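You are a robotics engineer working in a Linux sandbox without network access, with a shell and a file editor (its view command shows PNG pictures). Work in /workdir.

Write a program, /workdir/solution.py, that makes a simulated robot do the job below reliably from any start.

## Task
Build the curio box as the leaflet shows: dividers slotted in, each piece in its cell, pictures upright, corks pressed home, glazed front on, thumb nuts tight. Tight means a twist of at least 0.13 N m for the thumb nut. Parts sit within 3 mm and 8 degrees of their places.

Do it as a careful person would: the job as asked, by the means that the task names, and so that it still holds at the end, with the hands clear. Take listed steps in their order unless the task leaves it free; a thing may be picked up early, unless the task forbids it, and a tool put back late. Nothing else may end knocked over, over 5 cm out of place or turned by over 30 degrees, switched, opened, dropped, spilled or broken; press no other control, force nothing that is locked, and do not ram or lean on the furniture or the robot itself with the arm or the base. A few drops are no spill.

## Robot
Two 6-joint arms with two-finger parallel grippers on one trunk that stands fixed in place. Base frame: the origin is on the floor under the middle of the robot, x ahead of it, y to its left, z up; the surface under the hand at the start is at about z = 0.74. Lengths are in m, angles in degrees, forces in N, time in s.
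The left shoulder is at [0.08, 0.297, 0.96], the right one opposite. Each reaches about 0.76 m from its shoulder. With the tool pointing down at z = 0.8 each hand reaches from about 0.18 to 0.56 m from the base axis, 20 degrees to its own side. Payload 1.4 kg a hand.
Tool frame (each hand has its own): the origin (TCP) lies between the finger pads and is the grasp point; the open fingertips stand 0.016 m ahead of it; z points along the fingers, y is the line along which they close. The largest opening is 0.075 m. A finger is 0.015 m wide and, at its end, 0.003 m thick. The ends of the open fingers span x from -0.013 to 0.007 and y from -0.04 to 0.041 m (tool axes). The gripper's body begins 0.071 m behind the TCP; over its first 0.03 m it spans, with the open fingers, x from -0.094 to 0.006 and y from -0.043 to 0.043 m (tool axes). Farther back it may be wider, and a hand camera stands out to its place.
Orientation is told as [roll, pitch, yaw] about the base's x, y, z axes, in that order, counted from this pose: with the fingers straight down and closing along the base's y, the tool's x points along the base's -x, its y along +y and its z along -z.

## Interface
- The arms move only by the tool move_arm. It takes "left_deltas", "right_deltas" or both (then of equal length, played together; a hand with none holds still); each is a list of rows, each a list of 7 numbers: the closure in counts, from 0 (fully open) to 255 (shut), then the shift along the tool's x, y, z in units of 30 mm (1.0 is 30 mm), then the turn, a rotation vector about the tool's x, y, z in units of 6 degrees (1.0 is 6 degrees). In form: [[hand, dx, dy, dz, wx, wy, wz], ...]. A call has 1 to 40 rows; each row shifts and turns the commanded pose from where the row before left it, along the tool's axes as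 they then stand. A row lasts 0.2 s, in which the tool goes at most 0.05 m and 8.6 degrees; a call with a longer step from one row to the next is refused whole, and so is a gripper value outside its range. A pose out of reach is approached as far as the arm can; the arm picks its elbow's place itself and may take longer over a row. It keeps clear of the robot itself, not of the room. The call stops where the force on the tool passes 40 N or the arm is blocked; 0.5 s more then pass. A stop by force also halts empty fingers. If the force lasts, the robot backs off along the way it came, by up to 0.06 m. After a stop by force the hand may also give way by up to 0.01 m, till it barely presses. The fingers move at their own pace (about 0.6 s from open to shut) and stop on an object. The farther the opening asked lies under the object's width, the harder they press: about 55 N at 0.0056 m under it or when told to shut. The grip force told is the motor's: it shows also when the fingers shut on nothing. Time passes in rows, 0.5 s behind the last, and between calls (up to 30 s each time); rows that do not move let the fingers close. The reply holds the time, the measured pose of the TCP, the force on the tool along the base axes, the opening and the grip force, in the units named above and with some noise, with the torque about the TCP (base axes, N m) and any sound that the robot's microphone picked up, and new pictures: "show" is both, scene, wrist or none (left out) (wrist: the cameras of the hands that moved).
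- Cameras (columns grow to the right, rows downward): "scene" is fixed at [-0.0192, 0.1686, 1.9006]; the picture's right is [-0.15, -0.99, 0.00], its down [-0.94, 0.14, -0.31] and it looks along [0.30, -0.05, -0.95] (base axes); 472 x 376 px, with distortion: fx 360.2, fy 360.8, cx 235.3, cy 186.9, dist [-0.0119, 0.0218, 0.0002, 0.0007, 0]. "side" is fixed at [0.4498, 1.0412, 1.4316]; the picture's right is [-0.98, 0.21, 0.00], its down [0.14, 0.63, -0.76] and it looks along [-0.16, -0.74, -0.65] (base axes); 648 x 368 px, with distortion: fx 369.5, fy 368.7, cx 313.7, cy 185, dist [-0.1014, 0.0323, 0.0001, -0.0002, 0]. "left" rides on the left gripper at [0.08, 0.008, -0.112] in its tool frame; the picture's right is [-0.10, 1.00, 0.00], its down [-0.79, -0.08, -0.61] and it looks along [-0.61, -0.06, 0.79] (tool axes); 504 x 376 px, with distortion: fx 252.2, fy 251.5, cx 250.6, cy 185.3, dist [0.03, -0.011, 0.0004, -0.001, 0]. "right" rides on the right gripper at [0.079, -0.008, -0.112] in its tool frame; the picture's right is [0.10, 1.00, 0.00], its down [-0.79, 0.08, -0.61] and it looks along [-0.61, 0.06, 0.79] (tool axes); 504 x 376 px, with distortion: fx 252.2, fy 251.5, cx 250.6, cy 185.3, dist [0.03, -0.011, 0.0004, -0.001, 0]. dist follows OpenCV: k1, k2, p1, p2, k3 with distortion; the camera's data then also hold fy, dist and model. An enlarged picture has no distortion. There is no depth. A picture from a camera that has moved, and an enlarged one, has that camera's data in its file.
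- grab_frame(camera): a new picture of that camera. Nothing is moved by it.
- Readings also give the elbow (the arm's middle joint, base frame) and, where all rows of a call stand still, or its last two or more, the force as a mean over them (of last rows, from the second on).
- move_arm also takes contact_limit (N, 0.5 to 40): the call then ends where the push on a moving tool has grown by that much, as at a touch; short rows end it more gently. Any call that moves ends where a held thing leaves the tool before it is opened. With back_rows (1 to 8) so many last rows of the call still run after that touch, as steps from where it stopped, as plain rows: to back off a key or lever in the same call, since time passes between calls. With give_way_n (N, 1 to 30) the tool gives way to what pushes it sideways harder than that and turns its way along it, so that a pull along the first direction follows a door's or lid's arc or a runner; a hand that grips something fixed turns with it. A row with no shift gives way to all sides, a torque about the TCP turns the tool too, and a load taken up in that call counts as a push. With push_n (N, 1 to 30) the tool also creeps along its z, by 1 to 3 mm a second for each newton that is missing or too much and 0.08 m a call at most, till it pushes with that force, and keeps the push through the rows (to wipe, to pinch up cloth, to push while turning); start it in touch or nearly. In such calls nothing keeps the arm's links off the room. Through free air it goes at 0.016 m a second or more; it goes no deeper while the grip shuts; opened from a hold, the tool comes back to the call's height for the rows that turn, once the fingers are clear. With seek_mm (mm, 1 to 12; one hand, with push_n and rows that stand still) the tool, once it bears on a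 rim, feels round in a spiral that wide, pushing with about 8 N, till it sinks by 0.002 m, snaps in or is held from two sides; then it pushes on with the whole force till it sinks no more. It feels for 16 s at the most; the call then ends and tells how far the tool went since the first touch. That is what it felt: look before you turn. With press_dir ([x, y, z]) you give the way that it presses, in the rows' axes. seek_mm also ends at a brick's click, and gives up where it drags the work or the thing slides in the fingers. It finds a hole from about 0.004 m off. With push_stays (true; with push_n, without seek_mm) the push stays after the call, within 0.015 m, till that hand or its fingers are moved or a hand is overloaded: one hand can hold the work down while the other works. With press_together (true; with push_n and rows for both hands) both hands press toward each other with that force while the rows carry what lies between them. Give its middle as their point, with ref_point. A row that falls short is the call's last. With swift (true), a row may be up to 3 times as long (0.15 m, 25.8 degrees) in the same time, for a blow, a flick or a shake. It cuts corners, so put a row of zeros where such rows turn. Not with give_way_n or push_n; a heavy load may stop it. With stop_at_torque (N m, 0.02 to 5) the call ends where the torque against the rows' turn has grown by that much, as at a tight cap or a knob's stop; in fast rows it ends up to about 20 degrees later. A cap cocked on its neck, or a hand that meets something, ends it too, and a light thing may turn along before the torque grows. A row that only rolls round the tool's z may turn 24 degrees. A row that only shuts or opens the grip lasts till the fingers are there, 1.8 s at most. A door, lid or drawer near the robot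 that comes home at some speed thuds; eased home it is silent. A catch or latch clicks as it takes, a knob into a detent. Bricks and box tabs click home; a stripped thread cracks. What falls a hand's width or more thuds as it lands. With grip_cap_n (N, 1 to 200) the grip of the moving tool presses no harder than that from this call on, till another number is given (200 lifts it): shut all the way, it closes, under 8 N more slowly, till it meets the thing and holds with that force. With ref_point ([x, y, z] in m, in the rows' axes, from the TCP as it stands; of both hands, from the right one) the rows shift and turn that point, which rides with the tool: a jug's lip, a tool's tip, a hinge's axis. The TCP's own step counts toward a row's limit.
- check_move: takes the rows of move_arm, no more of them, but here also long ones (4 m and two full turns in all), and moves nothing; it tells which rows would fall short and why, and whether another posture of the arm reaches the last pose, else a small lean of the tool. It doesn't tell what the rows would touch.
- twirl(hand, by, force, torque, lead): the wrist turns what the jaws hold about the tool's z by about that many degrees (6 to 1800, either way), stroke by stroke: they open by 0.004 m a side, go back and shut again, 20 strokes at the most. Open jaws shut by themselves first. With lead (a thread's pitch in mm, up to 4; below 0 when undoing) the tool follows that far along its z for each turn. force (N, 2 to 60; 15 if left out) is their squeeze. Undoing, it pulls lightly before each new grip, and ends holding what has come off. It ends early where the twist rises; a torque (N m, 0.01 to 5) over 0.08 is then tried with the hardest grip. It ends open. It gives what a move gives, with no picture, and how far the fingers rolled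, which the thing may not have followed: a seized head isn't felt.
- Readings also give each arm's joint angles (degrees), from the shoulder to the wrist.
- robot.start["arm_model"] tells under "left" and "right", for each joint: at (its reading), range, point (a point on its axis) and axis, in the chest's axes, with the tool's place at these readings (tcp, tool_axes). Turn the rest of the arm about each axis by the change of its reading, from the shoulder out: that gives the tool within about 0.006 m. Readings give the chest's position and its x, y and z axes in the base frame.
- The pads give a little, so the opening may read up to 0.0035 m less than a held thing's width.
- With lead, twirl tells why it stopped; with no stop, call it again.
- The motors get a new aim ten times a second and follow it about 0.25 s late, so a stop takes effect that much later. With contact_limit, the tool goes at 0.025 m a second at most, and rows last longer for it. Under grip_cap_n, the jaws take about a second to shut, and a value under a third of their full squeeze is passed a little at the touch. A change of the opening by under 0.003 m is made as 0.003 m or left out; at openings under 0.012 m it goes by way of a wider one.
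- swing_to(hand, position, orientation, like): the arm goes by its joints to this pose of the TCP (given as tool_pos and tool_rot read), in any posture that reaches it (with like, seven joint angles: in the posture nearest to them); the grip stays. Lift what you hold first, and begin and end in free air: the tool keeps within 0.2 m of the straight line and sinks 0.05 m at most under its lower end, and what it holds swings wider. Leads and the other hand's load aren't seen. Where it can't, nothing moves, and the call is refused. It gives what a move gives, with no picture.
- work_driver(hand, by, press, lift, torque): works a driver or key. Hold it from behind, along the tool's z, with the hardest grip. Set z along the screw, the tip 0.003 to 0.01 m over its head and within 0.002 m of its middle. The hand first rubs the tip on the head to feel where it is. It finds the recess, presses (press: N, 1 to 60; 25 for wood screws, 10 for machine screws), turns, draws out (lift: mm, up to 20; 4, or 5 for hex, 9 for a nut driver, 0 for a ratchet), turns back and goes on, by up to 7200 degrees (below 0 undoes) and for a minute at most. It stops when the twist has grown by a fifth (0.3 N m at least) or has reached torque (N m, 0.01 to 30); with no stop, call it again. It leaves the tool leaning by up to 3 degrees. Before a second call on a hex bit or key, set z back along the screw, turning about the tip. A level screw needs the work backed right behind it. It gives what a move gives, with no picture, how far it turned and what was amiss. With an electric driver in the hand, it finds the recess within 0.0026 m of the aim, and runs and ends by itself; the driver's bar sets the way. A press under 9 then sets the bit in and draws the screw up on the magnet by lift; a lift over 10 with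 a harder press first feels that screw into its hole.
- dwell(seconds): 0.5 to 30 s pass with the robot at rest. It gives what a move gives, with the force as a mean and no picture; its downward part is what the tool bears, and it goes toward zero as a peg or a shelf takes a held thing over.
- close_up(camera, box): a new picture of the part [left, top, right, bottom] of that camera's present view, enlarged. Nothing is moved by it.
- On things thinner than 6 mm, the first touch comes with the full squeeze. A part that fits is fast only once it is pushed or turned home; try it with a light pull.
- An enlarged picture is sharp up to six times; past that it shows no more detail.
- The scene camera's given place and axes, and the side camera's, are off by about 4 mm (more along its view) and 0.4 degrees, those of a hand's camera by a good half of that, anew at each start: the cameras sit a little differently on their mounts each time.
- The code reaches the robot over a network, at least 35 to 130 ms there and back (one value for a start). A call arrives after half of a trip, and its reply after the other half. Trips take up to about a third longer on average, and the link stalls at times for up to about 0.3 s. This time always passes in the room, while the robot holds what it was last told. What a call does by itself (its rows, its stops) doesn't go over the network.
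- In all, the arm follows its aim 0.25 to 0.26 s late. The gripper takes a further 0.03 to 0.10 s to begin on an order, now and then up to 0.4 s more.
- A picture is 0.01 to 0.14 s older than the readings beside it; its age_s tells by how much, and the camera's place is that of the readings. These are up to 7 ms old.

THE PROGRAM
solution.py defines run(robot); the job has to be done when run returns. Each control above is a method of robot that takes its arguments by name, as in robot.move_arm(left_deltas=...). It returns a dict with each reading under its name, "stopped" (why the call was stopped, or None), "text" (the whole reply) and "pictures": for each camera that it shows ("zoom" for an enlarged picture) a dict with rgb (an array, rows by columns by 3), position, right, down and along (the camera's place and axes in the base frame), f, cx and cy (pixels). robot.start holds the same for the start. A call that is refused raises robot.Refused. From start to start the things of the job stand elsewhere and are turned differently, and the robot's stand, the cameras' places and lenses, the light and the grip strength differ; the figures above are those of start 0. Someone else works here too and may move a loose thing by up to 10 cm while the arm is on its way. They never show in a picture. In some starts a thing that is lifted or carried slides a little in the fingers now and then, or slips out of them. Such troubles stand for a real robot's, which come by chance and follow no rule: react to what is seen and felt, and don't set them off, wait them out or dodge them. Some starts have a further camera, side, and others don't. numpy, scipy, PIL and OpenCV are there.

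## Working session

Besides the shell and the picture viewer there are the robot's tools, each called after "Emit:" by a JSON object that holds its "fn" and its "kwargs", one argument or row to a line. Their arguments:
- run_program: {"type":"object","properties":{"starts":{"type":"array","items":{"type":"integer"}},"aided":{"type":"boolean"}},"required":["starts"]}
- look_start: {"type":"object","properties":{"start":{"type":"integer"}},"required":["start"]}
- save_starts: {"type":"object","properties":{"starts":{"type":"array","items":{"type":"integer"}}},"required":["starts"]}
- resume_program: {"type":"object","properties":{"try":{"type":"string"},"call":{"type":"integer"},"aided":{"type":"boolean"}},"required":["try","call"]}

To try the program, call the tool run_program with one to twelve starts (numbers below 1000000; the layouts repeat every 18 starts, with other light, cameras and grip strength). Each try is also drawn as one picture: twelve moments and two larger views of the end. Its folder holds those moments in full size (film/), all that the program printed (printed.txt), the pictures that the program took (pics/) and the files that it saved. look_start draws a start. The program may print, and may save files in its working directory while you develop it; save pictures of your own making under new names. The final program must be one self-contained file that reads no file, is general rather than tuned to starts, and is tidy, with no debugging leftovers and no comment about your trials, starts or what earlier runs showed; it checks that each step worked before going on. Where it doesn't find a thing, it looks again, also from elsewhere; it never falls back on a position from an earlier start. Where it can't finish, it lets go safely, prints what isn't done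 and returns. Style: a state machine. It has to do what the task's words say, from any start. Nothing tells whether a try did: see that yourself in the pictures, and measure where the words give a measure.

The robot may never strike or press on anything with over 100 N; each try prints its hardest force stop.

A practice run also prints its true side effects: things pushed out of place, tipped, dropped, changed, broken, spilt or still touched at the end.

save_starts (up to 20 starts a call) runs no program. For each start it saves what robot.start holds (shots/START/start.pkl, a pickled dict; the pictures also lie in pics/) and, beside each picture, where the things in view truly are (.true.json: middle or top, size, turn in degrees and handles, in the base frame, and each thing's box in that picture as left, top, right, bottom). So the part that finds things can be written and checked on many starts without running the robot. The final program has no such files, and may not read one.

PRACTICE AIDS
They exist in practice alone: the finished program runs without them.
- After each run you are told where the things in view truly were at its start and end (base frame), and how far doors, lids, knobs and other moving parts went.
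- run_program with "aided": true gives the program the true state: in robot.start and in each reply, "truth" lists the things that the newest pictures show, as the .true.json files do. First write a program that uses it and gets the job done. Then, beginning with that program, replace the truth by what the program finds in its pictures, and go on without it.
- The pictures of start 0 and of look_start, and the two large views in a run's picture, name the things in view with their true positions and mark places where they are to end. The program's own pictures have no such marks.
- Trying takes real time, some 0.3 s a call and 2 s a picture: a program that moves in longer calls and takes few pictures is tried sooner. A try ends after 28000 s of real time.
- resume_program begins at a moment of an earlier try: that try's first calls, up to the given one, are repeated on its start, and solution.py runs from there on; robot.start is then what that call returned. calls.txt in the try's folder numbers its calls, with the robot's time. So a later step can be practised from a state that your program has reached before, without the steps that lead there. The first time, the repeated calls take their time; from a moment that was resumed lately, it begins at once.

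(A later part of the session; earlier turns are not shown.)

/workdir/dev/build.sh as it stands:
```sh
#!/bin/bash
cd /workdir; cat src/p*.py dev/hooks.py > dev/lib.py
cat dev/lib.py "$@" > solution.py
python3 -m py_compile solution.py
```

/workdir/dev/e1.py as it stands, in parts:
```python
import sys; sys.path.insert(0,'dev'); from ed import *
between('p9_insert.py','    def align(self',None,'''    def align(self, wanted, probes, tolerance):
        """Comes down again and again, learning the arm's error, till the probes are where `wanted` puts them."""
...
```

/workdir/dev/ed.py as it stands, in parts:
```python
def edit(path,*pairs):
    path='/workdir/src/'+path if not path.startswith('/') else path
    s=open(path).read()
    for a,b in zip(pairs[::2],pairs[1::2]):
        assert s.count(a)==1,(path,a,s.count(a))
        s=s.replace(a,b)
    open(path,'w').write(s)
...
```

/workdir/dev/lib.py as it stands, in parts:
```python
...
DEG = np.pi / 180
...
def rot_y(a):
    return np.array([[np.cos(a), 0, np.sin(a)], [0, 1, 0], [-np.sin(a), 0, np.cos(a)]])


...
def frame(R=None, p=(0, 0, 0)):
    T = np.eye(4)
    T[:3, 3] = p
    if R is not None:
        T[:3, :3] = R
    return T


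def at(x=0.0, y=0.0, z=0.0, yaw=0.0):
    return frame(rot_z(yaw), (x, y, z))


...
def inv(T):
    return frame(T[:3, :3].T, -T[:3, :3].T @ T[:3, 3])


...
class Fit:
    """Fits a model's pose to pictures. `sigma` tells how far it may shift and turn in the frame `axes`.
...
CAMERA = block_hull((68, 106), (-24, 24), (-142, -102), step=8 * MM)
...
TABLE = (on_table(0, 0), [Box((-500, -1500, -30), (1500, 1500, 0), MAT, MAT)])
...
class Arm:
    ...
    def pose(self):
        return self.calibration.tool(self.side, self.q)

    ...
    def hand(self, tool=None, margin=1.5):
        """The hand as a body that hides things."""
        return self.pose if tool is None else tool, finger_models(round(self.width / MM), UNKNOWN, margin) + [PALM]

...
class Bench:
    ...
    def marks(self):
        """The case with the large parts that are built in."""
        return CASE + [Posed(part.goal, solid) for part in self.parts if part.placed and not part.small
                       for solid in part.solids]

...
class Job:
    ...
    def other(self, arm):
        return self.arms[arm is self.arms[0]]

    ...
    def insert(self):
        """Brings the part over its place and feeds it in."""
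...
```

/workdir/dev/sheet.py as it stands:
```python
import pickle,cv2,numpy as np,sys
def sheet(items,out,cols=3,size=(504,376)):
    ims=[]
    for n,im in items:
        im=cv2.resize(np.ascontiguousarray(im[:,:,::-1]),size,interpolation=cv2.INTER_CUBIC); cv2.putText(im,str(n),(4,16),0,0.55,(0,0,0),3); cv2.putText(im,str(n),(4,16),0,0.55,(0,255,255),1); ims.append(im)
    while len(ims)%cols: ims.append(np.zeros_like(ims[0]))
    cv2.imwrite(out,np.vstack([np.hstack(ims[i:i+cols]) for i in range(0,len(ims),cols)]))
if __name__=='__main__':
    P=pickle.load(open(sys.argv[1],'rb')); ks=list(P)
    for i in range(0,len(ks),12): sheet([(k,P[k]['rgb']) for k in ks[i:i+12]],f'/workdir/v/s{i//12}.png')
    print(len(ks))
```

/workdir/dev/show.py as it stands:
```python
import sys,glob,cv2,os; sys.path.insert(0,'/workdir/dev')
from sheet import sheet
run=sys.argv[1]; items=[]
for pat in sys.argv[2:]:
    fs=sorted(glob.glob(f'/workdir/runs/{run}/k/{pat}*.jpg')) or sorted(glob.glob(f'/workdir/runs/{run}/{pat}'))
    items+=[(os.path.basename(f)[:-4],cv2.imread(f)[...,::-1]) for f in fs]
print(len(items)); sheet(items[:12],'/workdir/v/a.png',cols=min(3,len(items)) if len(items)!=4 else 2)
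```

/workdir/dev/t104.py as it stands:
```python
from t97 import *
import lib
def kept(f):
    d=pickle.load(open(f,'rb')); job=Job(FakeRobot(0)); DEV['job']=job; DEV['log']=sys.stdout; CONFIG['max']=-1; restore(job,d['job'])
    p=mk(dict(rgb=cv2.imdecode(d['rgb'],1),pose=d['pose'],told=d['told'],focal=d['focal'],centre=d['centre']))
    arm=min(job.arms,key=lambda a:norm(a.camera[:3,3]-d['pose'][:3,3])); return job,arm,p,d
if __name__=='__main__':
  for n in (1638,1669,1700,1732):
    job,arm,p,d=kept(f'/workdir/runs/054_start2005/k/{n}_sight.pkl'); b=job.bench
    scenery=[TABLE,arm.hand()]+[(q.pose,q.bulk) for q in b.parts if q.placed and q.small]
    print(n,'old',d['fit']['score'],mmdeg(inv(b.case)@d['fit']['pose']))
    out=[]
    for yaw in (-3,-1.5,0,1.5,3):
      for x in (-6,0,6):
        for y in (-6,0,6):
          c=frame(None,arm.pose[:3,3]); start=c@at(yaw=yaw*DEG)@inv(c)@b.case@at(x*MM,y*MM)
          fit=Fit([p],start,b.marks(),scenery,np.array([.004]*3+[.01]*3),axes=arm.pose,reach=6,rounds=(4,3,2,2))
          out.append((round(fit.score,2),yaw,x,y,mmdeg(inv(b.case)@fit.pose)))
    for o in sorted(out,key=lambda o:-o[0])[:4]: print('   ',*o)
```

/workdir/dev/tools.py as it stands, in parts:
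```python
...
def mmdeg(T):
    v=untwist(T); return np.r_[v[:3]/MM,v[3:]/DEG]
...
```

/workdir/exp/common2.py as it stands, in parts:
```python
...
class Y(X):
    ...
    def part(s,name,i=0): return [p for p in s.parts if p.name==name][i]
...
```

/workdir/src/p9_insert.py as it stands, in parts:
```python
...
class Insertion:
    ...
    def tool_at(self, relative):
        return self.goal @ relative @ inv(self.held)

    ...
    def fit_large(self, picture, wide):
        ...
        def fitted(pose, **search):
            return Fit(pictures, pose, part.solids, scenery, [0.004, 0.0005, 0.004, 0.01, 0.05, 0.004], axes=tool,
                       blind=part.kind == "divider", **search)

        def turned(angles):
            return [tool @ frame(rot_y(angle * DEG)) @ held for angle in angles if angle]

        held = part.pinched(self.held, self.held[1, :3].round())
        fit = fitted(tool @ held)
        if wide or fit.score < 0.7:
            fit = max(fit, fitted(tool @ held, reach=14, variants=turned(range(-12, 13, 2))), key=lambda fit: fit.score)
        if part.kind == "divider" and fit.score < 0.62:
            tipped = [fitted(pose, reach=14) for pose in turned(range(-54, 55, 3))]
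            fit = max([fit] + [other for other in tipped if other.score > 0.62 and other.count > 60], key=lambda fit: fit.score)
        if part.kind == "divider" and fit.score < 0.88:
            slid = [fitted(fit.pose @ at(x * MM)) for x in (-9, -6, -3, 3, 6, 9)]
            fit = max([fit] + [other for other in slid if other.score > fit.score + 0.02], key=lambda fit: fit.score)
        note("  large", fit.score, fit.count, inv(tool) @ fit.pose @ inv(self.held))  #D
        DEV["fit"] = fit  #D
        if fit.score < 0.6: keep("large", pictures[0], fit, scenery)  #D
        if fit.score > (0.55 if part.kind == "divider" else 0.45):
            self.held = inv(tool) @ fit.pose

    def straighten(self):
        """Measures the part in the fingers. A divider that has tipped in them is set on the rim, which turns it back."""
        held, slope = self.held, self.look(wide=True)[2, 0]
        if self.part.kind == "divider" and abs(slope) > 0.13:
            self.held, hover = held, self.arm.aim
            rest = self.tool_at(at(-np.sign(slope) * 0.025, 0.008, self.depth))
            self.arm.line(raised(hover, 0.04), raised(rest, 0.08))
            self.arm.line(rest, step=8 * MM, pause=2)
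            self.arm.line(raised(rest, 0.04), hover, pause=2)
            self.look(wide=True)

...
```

```bash
cd /workdir && cut -c1-160 runs/057_start2007/log.txt | head -130; head -12 runs/057_start2007/moves.txt | cut -c1-200
```

```text
== insert long divider call 77 t 125 cpu 0 mem 105
  over [0.6 0.9 1.6 | -0.0 0.1 -0.0] (0.85 390)
helper 50 0.93
  large 0.85 372 [7.5 1.0 10.5 | -0.3 36.6 0.2]
  look [15.8 4.0 70.8 | 1.4 -33.6 0.3] (0.73 618) [-0.3 -0.8 3.6]
    kept k/0089_sight
  large 0.38 276 [3.0 -0.4 -1.7 | 0.2 -0.0 -0.0]
    kept k/0091_large
  look [1.5 -5.4 70.0 | -1.0 -0.4 0.1] (0.77 554) [1.6 0.1 0.5]
    kept k/0093_sight
  large 0.39 297 [2.0 0.6 1.6 | -0.0 -9.7 0.1]
    kept k/0095_large
  look [0.8 -3.3 55.1 | 0.1 1.7 0.2] (0.74 501) [1.0 -0.5 0.8]
    kept k/0097_sight
  large 0.43 343 [2.6 0.1 -1.3 | 0.6 -9.6 0.1]
    kept k/0099_large
  look [-0.3 3.1 47.0 | 0.5 1.8 -0.3] (0.68 497) [-3.5 -1.7 1.1]
    kept k/0101_sight
  large 0.39 360 [-6.5 -0.1 6.8 | 0.0 -0.1 0.0]
    kept k/0103_large
  look [-3.2 1.6 47.3 | 0.3 1.6 0.0] (0.67 486) [0.2 0.5 3.0]
    kept k/0105_sight
  large 0.38 297 [-7.6 -0.4 3.7 | -0.0 -11.4 -0.0]
    kept k/0107_large
  look [-2.7 0.5 46.1 | 0.2 2.0 0.2] (0.66 485) [1.2 -0.6 0.4]
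    kept k/0109_sight
  large 0.44 271 [-1.3 -0.0 -9.7 | -0.6 -8.0 0.0]
    kept k/0111_large
  look [-2.0 0.3 46.2 | 0.1 1.7 0.3] (0.66 487) [-1.7 -1.8 2.2]
    kept k/0113_sight
  large 0.39 295 [1.3 -0.3 -3.4 | -0.0 -11.7 -0.0]
    kept k/0115_large
  look [-1.7 -0.2 45.6 | 0.2 1.8 0.2] (0.65 487) [-3.5 -1.7 1.8]
  large 0.39 322 [-3.3 -0.5 -1.2 | 0.2 -9.9 -0.0]
    kept k/0119_large
  look [-1.0 -1.4 45.0 | -0.1 1.7 0.2] (0.66 491) [1.5 -0.3 3.1]
    kept k/0121_sight
  large 0.41 280 [4.2 -0.4 -6.9 | -0.3 -11.8 -0.0]
    kept k/0123_large
  look [-1.9 0.2 44.2 | 0.2 1.7 0.5] (0.65 483) [-0.2 -1.0 2.4]
  large 0.42 362 [-0.2 -1.0 0.7 | 0.9 0.6 -0.1]
    kept k/0127_large
  look [-2.5 0.4 39.1 | 0.2 1.8 0.2] (0.64 460) [0.2 -1.6 4.2]
  large 0.42 367 [12.5 0.1 -7.6 | 1.5 4.9 0.1]
    kept k/0131_large
  look [-2.8 2.1 39.1 | 0.5 2.1 0.1] (0.65 465) [2.9 -0.2 1.4]
    kept k/0134_sight
  large 0.41 374 [6.7 -0.2 5.2 | 0.5 3.8 0.1]
    kept k/0136_large
  look [1.9 0.3 41.5 | -0.4 0.9 -0.5] (0.66 489) [0.7 -0.8 1.3]
    kept k/0138_sight
  large 0.46 371 [2.0 -0.3 10.2 | 1.0 3.8 -0.0]
    kept k/0140_large
  look [0.3 0.6 40.9 | 0.1 1.0 0.1] (0.67 487) [0.2 -0.6 2.1]
  large 0.43 379 [6.2 -0.0 4.5 | 1.5 1.9 0.2]
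    kept k/0144_large
  look [1.6 2.6 38.9 | 0.5 1.4 0.2] (0.66 478) [0.8 -0.5 5.5]
  large 0.45 362 [13.5 -0.1 -7.3 | 1.1 4.4 0.0]
    kept k/0148_large
  look [-2.1 3.7 39.1 | 0.9 1.9 0.1] (0.66 470) [-0.3 -0.5 2.7]
  large 0.47 374 [1.8 -0.4 8.5 | 1.4 4.6 -0.0]
    kept k/0152_large
  look [-3.6 5.1 39.0 | 1.1 2.2 0.3] (0.66 476) [1.0 0.5 2.4]
    kept k/0155_sight
  large 0.42 374 [5.4 -0.2 5.3 | 1.0 4.1 0.0]
    kept k/0157_large
  look [-0.5 -0.2 40.8 | 0.3 1.1 0.1] (0.65 481) [-3.2 -1.7 2.2]
    kept k/0159_sight
  large 0.47 380 [5.7 -0.5 2.8 | 1.0 3.9 0.0]
    kept k/0161_large
  look [4.1 -1.2 41.2 | -0.3 0.8 0.0] (0.65 480) [-1.2 -1.4 1.7]
    kept k/0163_sight
  large 0.45 379 [5.5 -0.6 2.9 | 0.9 4.1 0.1]
    kept k/0165_large
  look [3.8 0.3 40.6 | -0.2 1.0 -0.5] (0.64 484) [-4.4 -0.7 1.6]
    kept k/0167_sight
  large 0.49 379 [8.9 -0.2 -2.4 | 1.6 4.2 0.1]
    kept k/0169_large
  look [-2.1 -1.0 40.2 | -0.1 1.1 -0.0] (0.64 453) [0.7 0.1 1.5]
    kept k/0171_sight
  large 0.47 368 [12.6 -0.0 -3.0 | 1.5 2.4 0.3]
    kept k/0173_large
  look [2.1 -0.6 40.3 | -0.0 1.0 0.0] (0.65 471) [-0.3 0.1 0.2]
  large 0.43 382 [7.6 -0.1 3.3 | 1.3 4.1 0.1]
    kept k/0177_large
  look [2.9 -0.3 41.3 | -0.0 1.1 -0.1] (0.65 481) [0.0 -0.8 1.6]
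  large 0.42 381 [5.9 -0.2 4.8 | 1.3 4.0 0.1]
    kept k/0181_large
  look [2.1 -1.0 41.0 | -0.5 1.0 -0.3] (0.65 477) [-1.8 -1.2 0.6]
  large 0.45 370 [-0.2 -0.5 10.3 | 1.3 2.1 0.1]
    kept k/0185_large
  look [-4.4 0.6 38.5 | 0.4 1.7 0.1] (0.64 452) [-0.4 0.2 1.8]
  large 0.42 368 [2.2 -0.6 7.6 | 0.9 2.1 0.0]
    kept k/0189_large
  look [-5.0 0.9 38.5 | 0.4 1.8 0.1] (0.63 450) [0.0 -0.1 1.3]
TROUBLE long divider it doesn't go in
== recover long divider call 190 t 302 cpu 104 mem 137
find_case 0.84 0.94 [1.4 -1.3 0.0 | -0.0 0.0 0.8] [-20.0 3.6 0.0 | -0.0 0.0 -0.2]
== insert long divider call 195 t 314 cpu 105 mem 213
  over [0.1 -0.3 -0.1 | -0.0 -0.0 0.0] (0.81 455)
helper 38 0.93
  large 0.37 252 [3.9 -0.2 0.3 | 0.1 -4.2 -0.0]
    kept k/0203_large
  look [1.4 0.3 77.5 | 0.1 -0.2 -0.3] (0.75 642) [0.0 -0.1 0.3]
  large 0.41 347 [0.9 -0.4 2.1 | -0.0 1.8 -0.0]
    kept k/0207_large
  look [3.2 2.3 55.8 | 0.2 1.8 -0.3] (0.76 528) [0.5 0.2 1.0]
  large 0.39 343 [-0.3 -0.3 0.0 | 0.1 0.1 -0.0]
    kept k/0211_large
  look [-0.3 0.4 43.1 | -0.2 0.9 -0.1] (0.57 502) [-0.2 1.1 -0.8]
  large 0.51 356 [0.3 -1.1 4.8 | 1.1 3.8 -0.0]
    kept k/0215_large
  look [-0.5 0.9 39.7 | -0.0 1.0 -0.1] (0.57 495) [-1.8 -1.7 1.6]
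  large 0.47 358 [-0.6 -1.3 2.2 | 1.4 0.8 -0.1]
    kept k/0219_large
  look [-0.2 1.5 37.3 | -0.1 1.3 -0.1] (0.60 479) [-0.2 -2.2 1.0]
  large 0.44 356 [0.6 -1.2 -0.0 | 1.1 0.6 -0.0]
    kept k/0223_large
  look [-0.1 1.5 36.7 | -0.1 1.5 -0.0] (0.59 480) [1.5 -1.1 3.3]
  large 0.49 351 [2.3 -0.7 4.3 | 0.0 1.8 -0.1]
    kept k/0227_large
  look [-0.2 1.8 36.9 | -0.0 1.8 -0.2] (0.58 484) [-0.3 -0.9 3.9]
  large 0.45 343 [-0.3 -1.3 2.2 | -0.2 3.6 -0.2]
    kept k/0231_large
  look [-0.4 3.1 37.0 | 0.4 2.0 0.0] (0.59 487) [-1.7 -3.6 2.7]
  large 0.50 337 [0.8 -1.2 2.7 | -0.7 3.3 -0.2]
    kept k/0235_large
  look [-0.6 3.9 37.1 | 0.4 2.1 -0.0] (0.59 487) [-2.4 -2.6 3.2]
  large 0.39 344 [-0.4 -0.1 0.4 | 0.2 -0.0 -0.0]
    kept k/0240_large
78 r 20 c255  p [474.9 -0.2 208.8] lag [3.1 1.8 2.0] q [26.2 34.6 0.0 74.5 41.4 48.2 -48.9] F [-1.4 -0.4 -0.3] w 2.0 52.0
79 r 8 c255  p [481.2 9.2 144.3] lag [-3.2 -6.2 -23.6] q [26.3 37.9 0.0 85.9 22.8 46.6 -48.4] F [-0.3 -0.8 3.6] w 2.0 52.3
81 l 1 c0  p [109.3 584.0 259.7] lag [0.8 0.1 0.0] q [-80.1 5.0 0.0 93.9 72.1 90.0 -0.1] F [-0.2 -0.3 -0.1] w 75.1 0.1
82 l 20 c0  p [342.6 80.4 169.2] lag [0.6 0.8 -2.7] q [44.5 -4.7 0.0 135.3 6.0 109.5 20.2] F [0.2 -0.3 0.3] w 75.1 0.1
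86 r 4 c255  p [486.3 26.3 162.9] lag [0.7 0.9 -1.5] q [28.4 40.6 0.0 75.7 31.5 49.2 -46.3] F [-6.4 -2.0 -1.2] w 2.0 51.9
87 r 12 c255  p [492.5 23.5 92.3] lag [-5.5 5.0 -11.1] q [27.5 46.8 0.0 82.2 18.3 48.2 -45.6] F [1.7 -3.5 3.1] w 1.7 51.8
88 r 6 c255  p [476.7 2.1 115.4] lag [1.3 0.9 5.3] q [26.4 40.6 0.0 86.4 23.3 48.6 -48.5] F [1.6 0.1 0.5] w 1.7 52.3
92 r 7 c255  p [478.3 1.7 99.1] lag [-0.3 0.8 -2.4] q [25.8 41.5 0.0 90.1 16.6 47.0 -48.4] F [1.0 -0.5 0.8] w 1.7 51.8
96 r 7 c255  p [482.8 3.3 90.4] lag [-1.7 0.1 -5.7] q [25.8 43.1 0.0 89.6 15.1 47.2 -48.1] F [-3.5 -1.7 1.1] w 1.7 52.1
100 r 7 c255  p [481.5 3.8 90.4] lag [-2.6 -0.3 -8.7] q [25.9 43.2 0.0 89.1 16.0 47.2 -48.5] F [0.2 0.5 3.0] w 1.7 51.7
104 r 7 c255  p [480.9 2.7 88.8] lag [-2.9 -1.0 -9.6] q [25.7 43.3 0.0 89.6 15.5 46.7 -48.5] F [1.2 -0.6 0.4] w 1.7 51.6
108 r 7 c255  p [480.6 2.4 88.7] lag [-3.0 -1.9 -10.8] q [25.8 43.3 0.0 89.3 16.2 46.8 -48.9] F [-1.7 -1.8 2.2] w 1.7 51.6
```

```bash
cd /workdir && python3 dev/show.py 057_start2007 0091 0107 0144 0203 0215 0240 && cut -c1-160 runs/057_start2007/log.txt | grep -v kept | sed -n '90,140p'
```

```text
6
  large 0.72 347 [6.8 -0.1 9.1 | -0.1 10.5 -0.1]
  look [3.4 0.0 24.2 | 0.1 -9.1 0.1] (0.58 501) [0.5 -0.1 1.3]
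  large 0.91 317 [0.9 0.1 0.6 | -0.2 -0.5 0.2]
  look [0.1 -0.3 41.0 | -0.3 1.7 0.1] (0.88 513) [0.4 -0.5 1.2]
  large 0.92 318 [-0.1 -0.0 0.1 | 0.0 0.1 -0.2]
  look [-0.4 -0.8 34.1 | -0.1 1.3 0.1] (0.88 465) [-0.7 -0.4 0.3]
  large 0.93 308 [0.0 0.0 -0.1 | 0.1 -0.0 0.0]
  look [-0.4 -0.7 28.2 | -0.0 1.3 0.1] (0.84 432) [1.2 -1.0 -0.1]
  large 0.90 285 [-0.2 -0.1 0.1 | -0.0 0.0 0.0]
  look [-0.3 -0.5 16.1 | -0.1 0.2 -0.1] (0.81 378) [-1.4 -1.3 -0.2]
  large 0.90 261 [-0.3 0.2 0.1 | -0.0 0.1 0.0]
  look [-0.6 -0.9 2.3 | -0.3 0.1 -0.1] (0.80 339) [-0.4 -0.9 0.8]
  large 0.88 179 [-0.5 -0.0 -0.9 | 0.3 0.5 -0.0]
  look [-0.1 -0.1 0.2 | -0.2 -0.1 -0.4] (0.80 309) [-2.3 -2.4 5.5]
  large 0.89 173 [-0.7 0.0 -0.2 | 0.1 0.4 0.0]
  look [-0.4 -0.2 0.4 | -0.3 0.0 -0.1] (0.80 308) [-4.5 -4.3 8.1]
== check long divider call 291 t 437 cpu 170 mem 213
```

View /workdir/v/a.png

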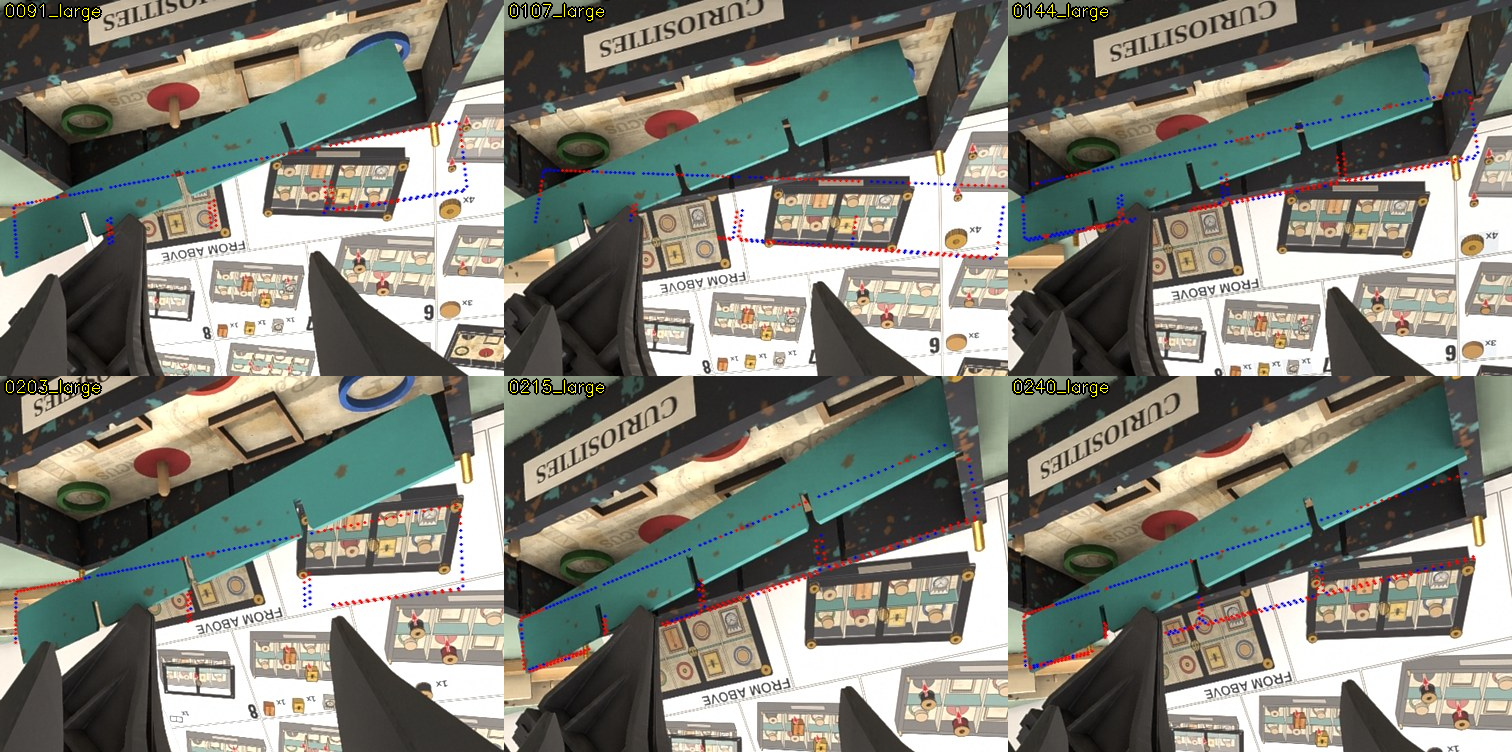

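```bash
cd /workdir/dev; cat > t109.py <<'EOF'
from t104 import *
for n in ('0091','0107','0144','0203','0215','0240'):
    job,arm,p,d=kept(f'/workdir/runs/057_start2007/k/{n}_large.pkl'); b=job.bench; part=job.part
    arm=job.route.arm; helper=job.other(arm)
    tool=d['fit']['axes']; held=job.held
    scenery=[TABLE,(b.case,b.marks()),(tool,arm.hand()[1]+[CAMERA]),helper.hand(d['scenery'][-1])]
    for z,reach,sig in ((0,14,0.004),(0.012,14,0.004),(0.012,28,0.004),(0.012,28,0.01)):
        out=[]; t=time.time()
        for a in range(-54,55,3):
            P=at(z=z)
            f=Fit([p],tool@P@frame(rot_y(a*DEG))@inv(P)@held,part.solids,scenery,[sig,0.0005,sig,0.01,0.05,0.004],axes=tool,blind=True,reach=reach)
            out.append((round(f.score,2),a,f.count,str(mmdeg(inv(tool)@f.pose@inv(held)))))
        print(n,z,reach,sig,sorted(out)[-2:],round(time.time()-t,1))
EOF
python3 t109.py
```

```text
0091 0 14 0.004 [(np.float64(0.42), 18, 266, '[ 6.4  0.1  5.5 -0.2 17.3 -0. ]'), (np.float64(0.5), -54, 151, '[  1.1  -0.1   1.7   0.  -54.4  -0. ]')] 1.8
0091 0.012 14 0.004 [(np.float64(0.45), -36, 112, '[ -0.3  -0.   -0.6   0.  -35.9  -0. ]'), (np.float64(0.49), -51, 163, '[ 13.5   0.    2.6   0.  -50.9   0. ]')] 1.9
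0091 0.012 28 0.004 [(np.float64(0.56), 12, 144, '[-19.2  -0.1  -4.2   0.1  13.1   0. ]'), (np.float64(0.68), 15, 296, '[13.4  0.2  8.7 -0.1 13.7 -0. ]')] 2.0
0091 0.012 28 0.01 [(np.float64(0.52), 12, 144, '[-19.3   0.   -4.2   0.1  13.2   0. ]'), (np.float64(0.68), 15, 296, '[13.4  0.1  8.8 -0.1 13.7 -0. ]')] 2.0
0107 0 14 0.004 [(np.float64(0.5), -54, 139, '[ -7.1  -0.   -1.8  -0.  -54.    0. ]'), (np.float64(0.52), -39, 122, '[ -0.2  -0.   -4.4   0.  -38.9  -0. ]')] 1.9
0107 0.012 14 0.004 [(np.float64(0.47), -48, 147, '[  4.1  -0.   -2.1  -0.  -47.4  -0. ]'), (np.float64(0.51), -39, 116, '[  1.   -0.1   2.7   0.  -38.8  -0. ]')] 1.9
0107 0.012 28 0.004 [(np.float64(0.48), -51, 147, '[  1.8  -0.1  -6.1   0.  -50.7  -0. ]'), (np.float64(0.72), 15, 284, '[13.5  0.3  7.9 -0.2 13.6 -0. ]')] 2.0
0107 0.012 28 0.01 [(np.float64(0.47), -24, 135, '[ 12.6  -0.1   7.8   0.  -24.4   0. ]'), (np.float64(0.72), 15, 284, '[13.6  0.1  8.  -0.2 13.5 -0. ]')] 2.0
0144 0 14 0.004 [(np.float64(0.49), -42, 109, '[ -1.6   0.    6.7  -0.  -42.9  -0. ]'), (np.float64(0.49), -12, 237, '[ -2.6   0.   -2.9  -0.  -11.6  -0. ]')] 1.9
0144 0.012 14 0.004 [(np.float64(0.49), -45, 91, '[  5.2  -0.   -3.    0.  -44.9  -0. ]'), (np.float64(0.5), -51, 138, '[  6.2   0.   -1.9  -0.  -51.3   0. ]')] 1.9
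0144 0.012 28 0.004 [(np.float64(0.47), -30, 133, '[  2.6  -0.1  -3.2   0.1 -29.8   0. ]'), (np.float64(0.7), 12, 281, '[14.8  0.3  3.9 -0.3 10.4  0. ]')] 2.0
0144 0.012 28 0.01 [(np.float64(0.47), -30, 133, '[  2.5  -0.   -3.2   0.1 -29.8   0. ]'), (np.float64(0.7), 12, 283, '[14.9  0.2  3.8 -0.4 10.3 -0. ]')] 2.0
0203 0 14 0.004 [(np.float64(0.45), -51, 96, '[  8.6   0.1  -2.6  -0.1 -51.    0.1]'), (np.float64(0.55), -12, 130, '[ -3.1  -0.1  -3.8   0.  -11.1  -0. ]')] 1.9
0203 0.012 14 0.004 [(np.float64(0.46), -39, 96, '[ 10.1   0.1   7.8  -0.  -39.6   0. ]'), (np.float64(0.53), -12, 130, '[ -2.9  -0.1  -3.6   0.1 -11.2  -0. ]')] 1.9
0203 0.012 28 0.004 [(np.float64(0.53), -12, 130, '[ -2.9  -0.1  -3.6   0.1 -11.2  -0. ]'), (np.float64(0.92), 12, 262, '[ 7.5  0.3  9.8 -0.3 10.4  0. ]')] 2.1
0203 0.012 28 0.01 [(np.float64(0.55), -12, 130, '[ -3.1  -0.   -3.8   0.1 -11.1   0. ]'), (np.float64(0.91), 12, 262, '[ 7.5  0.3  9.8 -0.3 10.4  0. ]')] 2.0
0215 0 14 0.004 [(np.float64(0.57), -48, 61, '[ -5.5  -0.   -4.9  -0.  -47.    0. ]'), (np.float64(0.6), -45, 73, '[ -3.8  -0.    2.4   0.  -44.8   0. ]')] 2.0
0215 0.012 14 0.004 [(np.float64(0.57), -45, 75, '[  5.7  -0.1   2.   -0.  -44.8  -0. ]'), (np.float64(0.67), -54, 66, '[  6.8  -0.   10.8   0.  -54.    0. ]')] 1.9
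0215 0.012 28 0.004 [(np.float64(0.64), -54, 70, '[  2.1  -0.1  17.7   0.  -55.4   0. ]'), (np.float64(0.91), 12, 270, '[ 7.4  0.2  9.8 -0.5 10.3 -0. ]')] 2.0
0215 0.012 28 0.01 [(np.float64(0.64), -51, 74, '[  1.   -0.   18.4   0.  -51.7   0. ]'), (np.float64(0.91), 12, 269, '[ 7.5  0.2  9.8 -0.5 10.3 -0. ]')] 2.0
0240 0 14 0.004 [(np.float64(0.54), -51, 57, '[ -4.   -0.1  -4.6   0.  -51.8  -0. ]'), (np.float64(0.55), -42, 82, '[ -2.2  -0.1   4.8  -0.  -42.7  -0. ]')] 2.0
0240 0.012 14 0.004 [(np.float64(0.6), -48, 72, '[ 14.1   0.1   1.2  -0.  -47.4  -0. ]'), (np.float64(0.62), -51, 60, '[  9.3   0.   -2.7   0.  -51.   -0. ]')] 1.9
0240 0.012 28 0.004 [(np.float64(0.67), -45, 79, '[ -0.1  -0.1   4.9   0.  -44.6   0. ]'), (np.float64(0.89), 12, 274, '[ 7.5  0.2  9.7 -0.2 10.  -0. ]')] 2.0
0240 0.012 28 0.01 [(np.float64(0.7), -48, 79, '[  4.1  -0.   18.7  -0.  -49.    0. ]'), (np.float64(0.89), 12, 274, '[ 7.5  0.2  9.7 -0.2 10.  -0. ]')] 2.1
```

```bash
cd /workdir && python3 - <<'EOF'
import sys; sys.path.insert(0,'dev')
from ed import *
edit('p9_insert.py',
"""            return [tool @ frame(rot_y(angle * DEG)) @ held for angle in angles if angle]
""","""            return [tool @ at(z=0.012) @ frame(rot_y(angle * DEG)) @ at(z=-0.012) @ held for angle in angles]
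""",
"""            tipped = [fitted(pose, reach=14) for pose in turned(range(-54, 55, 3))]
            fit = max([fit] + [other for other in tipped if other.score > 0.62 and other.count > 60], key=lambda fit: fit.score)
""","""            tipped = [fitted(pose, reach=30) for pose in turned(range(-54, 55, 3))]
            fit = max([fit] + [other for other in tipped if other.score > 0.56 + 1.5 / (other.count + 1) ** 0.5], key=lambda fit: fit.score)
""",
"""        if self.part.kind == "divider" and abs(slope) > 0.13:
            self.held, hover = held, self.arm.aim
            rest = self.tool_at(at(-np.sign(slope) * 0.025, 0.008, self.depth))
""","""        if self.part.kind == "divider" and abs(slope) > 0.18:
            hover, rest = self.arm.aim, self.goal @ at(-np.sign(slope) * 0.025, 0.008, self.depth - 0.005) @ inv(held)
""")
EOF
bash dev/build.sh
```

```text
(no output)
```

Emit:
{"fn": "resume_program", "kwargs": {
  "try": "054_start2007",
  "call": 77,
  "aided": true
}}

```text
start 2007: the program ran to its end; ended at 332 s after 226 calls; force stops 0; side effects: none; picture: runs/058_start2007/film.png
truly, at the start (base frame, m): black curio case middle [0.481, 0.041, 0.769], turned -93.0 degrees; long divider middle [0.67, -0.317, 0.762], turned -82.0 degrees; short divider middle [0.626, -0.243, 0.762], turned -82.0 degrees; short divider middle [0.647, -0.401, 0.762], turned -82.0 degrees; short divider middle [0.603, -0.326, 0.762], turned -82.0 degrees; red pigment jar middle [0.435, -0.22, 0.751], turned 112.0 degrees; blue pigment jar middle [0.375, -0.282, 0.751], turned -143.0 degrees; green pigment jar middle [0.38, -0.457, 0.751], turned 46.0 degrees; red cotton reel middle [0.319, -0.386, 0.755], turned 46.0 degrees;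 black cotton reel middle [0.516, -0.352, 0.755], turned -49.0 degrees; fish picture block middle [0.356, -0.158, 0.753], turned -43.0 degrees; bee picture block middle [0.382, -0.372, 0.753], turned -117.0 degrees; watch picture block middle [0.353, -0.075, 0.753], turned 0.0 degrees; glazed front middle [0.44, 0.357, 0.753], turned -94.0 degrees; cork stopper middle [0.484, -0.188, 0.748], turned 72.0 degrees; cork stopper middle [0.354, 0.002, 0.748], turned -158.0 degrees
truly, at the end (base frame, m): black curio case middle [0.485, 0.06, 0.769], turned -93.0 degrees; long divider middle [0.485, 0.06, 0.764], turned -93.0 degrees; short divider middle [0.486, 0.06, 0.764], turned 177.0 degrees; short divider middle [0.489, 0.123, 0.764], turned 177.0 degrees; short divider middle [0.604, -0.307, 0.762], turned -108.0 degrees; red pigment jar middle [0.435, -0.22, 0.751], turned 112.0 degrees; blue pigment jar middle [0.375, -0.282, 0.751], turned -143.0 degrees; green pigment jar middle [0.38, -0.457, 0.751], turned 46.0 degrees; red cotton reel middle [0.319, -0.386, 0.755], turned 46.0 degrees; black cotton reel middle [0.516, -0.352, 0.755], turned -49.0 degrees; fish picture block middle [0.356, -0.158, 0.753], turned -43.0 degrees; bee picture block middle [0.382, -0.372, 0.753], turned -117.0 degrees; watch picture block middle [0.353, -0.075, 0.753], turned 0.0 degrees; glazed front middle [0.44, 0.357, 0.753], turned -94.0 degrees; cork stopper middle [0.484, -0.188, 0.748], turned 72.0 degrees; cork stopper middle [0.354, 0.002, 0.748], turned -158.0 degrees
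```

```bash
cd /workdir && cut -c1-160 runs/058_start2007/log.txt | grep -v kept | head -60
```

```text
== insert long divider call 77 t 125 cpu 0 mem 105
  over [0.6 0.8 1.3 | -0.1 0.2 -0.0] (0.85 397)
helper 50 0.93
  large 0.90 348 [5.1 -0.0 8.8 | -0.2 37.5 -0.1]
  look [16.7 5.5 72.2 | 1.9 -34.7 0.3] (0.74 619) [-0.3 -0.5 3.2]
  large 0.73 382 [12.3 2.6 -14.5 | 0.8 -23.6 0.3]
  look [24.5 -7.7 55.1 | -0.7 -14.2 -0.6] (0.75 518) [1.9 0.3 -0.4]
  large 0.67 334 [-0.8 -1.4 -7.1 | -0.0 0.0 -0.1]
  look [4.8 -0.3 60.1 | 0.1 1.7 -0.1] (0.84 494) [0.1 -0.1 0.7]
  large 0.84 358 [0.7 -1.0 -0.1 | -0.7 -0.4 -0.2]
  look [0.7 -0.1 41.1 | -0.2 1.7 0.9] (0.80 492) [1.8 1.3 -0.2]
  large 0.83 359 [-0.3 -0.1 0.4 | 0.1 0.0 -0.0]
  look [0.7 1.1 44.3 | 0.3 1.3 -0.3] (0.79 498) [0.4 -1.0 0.9]
  large 0.84 361 [0.5 0.1 -0.5 | -0.1 0.0 0.1]
  look [0.3 1.2 43.1 | -0.0 1.3 0.0] (0.80 498) [-1.5 -1.0 0.4]
  large 0.83 358 [-0.6 -0.0 0.3 | 0.1 -0.0 -0.1]
  look [0.2 0.4 43.6 | 0.3 1.6 -0.1] (0.81 496) [-0.9 0.0 0.7]
  large 0.81 354 [0.3 0.0 -0.3 | 0.0 0.0 -0.0]
  look [0.3 -0.2 34.4 | 0.2 1.2 -0.1] (0.80 452) [0.0 -1.0 -0.5]
  large 0.84 342 [-0.6 0.1 0.2 | 0.2 0.1 -0.0]
  look [0.3 0.0 28.2 | 0.2 1.0 -0.3] (0.81 417) [-0.7 -0.3 1.2]
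  large 0.82 294 [0.8 0.2 0.6 | -1.0 -0.5 0.1]
  look [0.0 1.3 15.0 | -0.6 0.6 0.8] (0.79 354) [-0.2 -1.1 1.8]
  large 0.94 246 [-0.5 0.4 -0.5 | 0.1 0.2 0.1]
  look [-0.2 1.2 3.1 | -0.1 -0.1 0.2] (0.79 324) [-0.7 -1.0 1.7]
  large 0.92 158 [-0.1 -0.3 -0.4 | 0.7 0.2 -0.1]
  look [0.2 2.1 -0.8 | 0.3 -0.1 -0.4] (0.78 325) [-2.3 -3.2 5.6]
  large 0.91 160 [-0.1 -0.0 -0.2 | -0.1 0.2 -0.0]
  look [0.0 1.7 -0.7 | -0.6 0.2 0.2] (0.79 319) [-3.5 -3.5 7.3]
== check long divider call 138 t 183 cpu 18 mem 137
  offset 0.91 112 [0.0 0.2 1.4 | -0.1 0.6 0.1] (0.47 438)
  true ([-1.0 -0.1 24.0] tilt 0 yaw 0.00 (0.75 0.78) case [-16.6 5.7 0.0 | 0.0 0.0 -0.4])
== choose long divider call 139 t 183 cpu 19 mem 137
  route [677.4 -248.5] (9.41 insert right 40.00 39.57 -4.00 [481.5 106.6])
  route [594.7 -385.5] (5.77 insert right 40.00 39.57 0.00 [481.5 106.6])
  route [606.6 -299.2] (5.26 insert right 40.00 39.57 -0.00 [481.5 106.6])
== approach short divider call 140 t 183 cpu 20 mem 204
  rack (0.65) 255 [0.5 -0.5 -0.0 | 0.0 0.0 0.6] home [0.4 1.8 -0.0 | 0.0 0.0 -38.5]
  hover 0.97 67 [-0.0 -0.0 0.1 | -0.0 -0.0 0.0]
== grip short divider call 144 t 193 cpu 20 mem 204
  at grip [-1.0 0.2 -0.8 | -0.1 0.0 -0.2] [0.0 0.0 0.6]
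  shut 2.00 52.40 [-0.7 0.1 -0.8 | -0.1 0.1 -0.1] [0.3 -0.2 0.8]
  rack (0.49 0.49) 166 [-1.3 -0.4 0.0 | -0.0 -0.0 0.1] home [-0.8 2.4 0.0 | -0.0 -0.0 -38.4]
== insert short divider call 150 t 199 cpu 20 mem 204
  over [-3.7 18.6 3.6 | 0.4 0.1 0.2] (0.87 617)
helper 10 0.84
  large 0.92 106 [-1.0 -0.0 -2.2 | 0.2 0.6 -0.0]
  look [7.4 17.7 79.8 | -0.3 -0.8 0.6] (0.82 506) [0.4 0.6 -0.1]
  large 0.84 115 [0.4 0.1 0.1 | -0.4 0.0 -0.1]
  look [-1.2 1.0 56.2 | -0.8 2.5 0.4] (0.84 449) [-2.7 -6.0 -0.4]
  large 0.89 176 [0.2 0.1 0.4 | -0.4 -0.2 -0.0]
  look [0.2 0.3 42.7 | -0.1 2.9 0.2] (0.82 349) [4.3 6.7 -0.9]
  large 0.88 180 [1.2 -0.1 0.5 | 0.2 0.1 -0.0]
  look [-0.7 0.2 43.3 | -0.1 2.7 -0.2] (0.82 362) [1.4 0.1 0.3]
  large 0.80 178 [-2.0 0.1 0.1 | 0.1 -0.1 0.1]
  look [-1.4 0.8 42.6 | 0.1 2.6 -0.2] (0.81 341) [-2.9 -6.5 0.2]
  large 0.80 179 [0.1 -0.1 -0.7 | -0.0 0.2 0.1]
  look [1.0 0.3 40.9 | 0.3 2.5 0.1] (0.79 339) [0.8 1.0 -0.5]
  large 0.88 178 [0.5 -0.0 0.1 | 0.1 -0.2 -0.1]
  look [0.4 -1.0 45.5 | 0.1 3.0 -0.1] (0.83 364) [-1.7 -3.0 0.1]
```

```bash
cd /workdir && echo '{"max": 120}' > dev/config.json && bash dev/build.sh && rm -rf dev/src_ctx17a && cp -r src dev/src_ctx17a && df -h /workdir | tail -1
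```

```text
/dev/vda        252G   17G   65G  21% /
```

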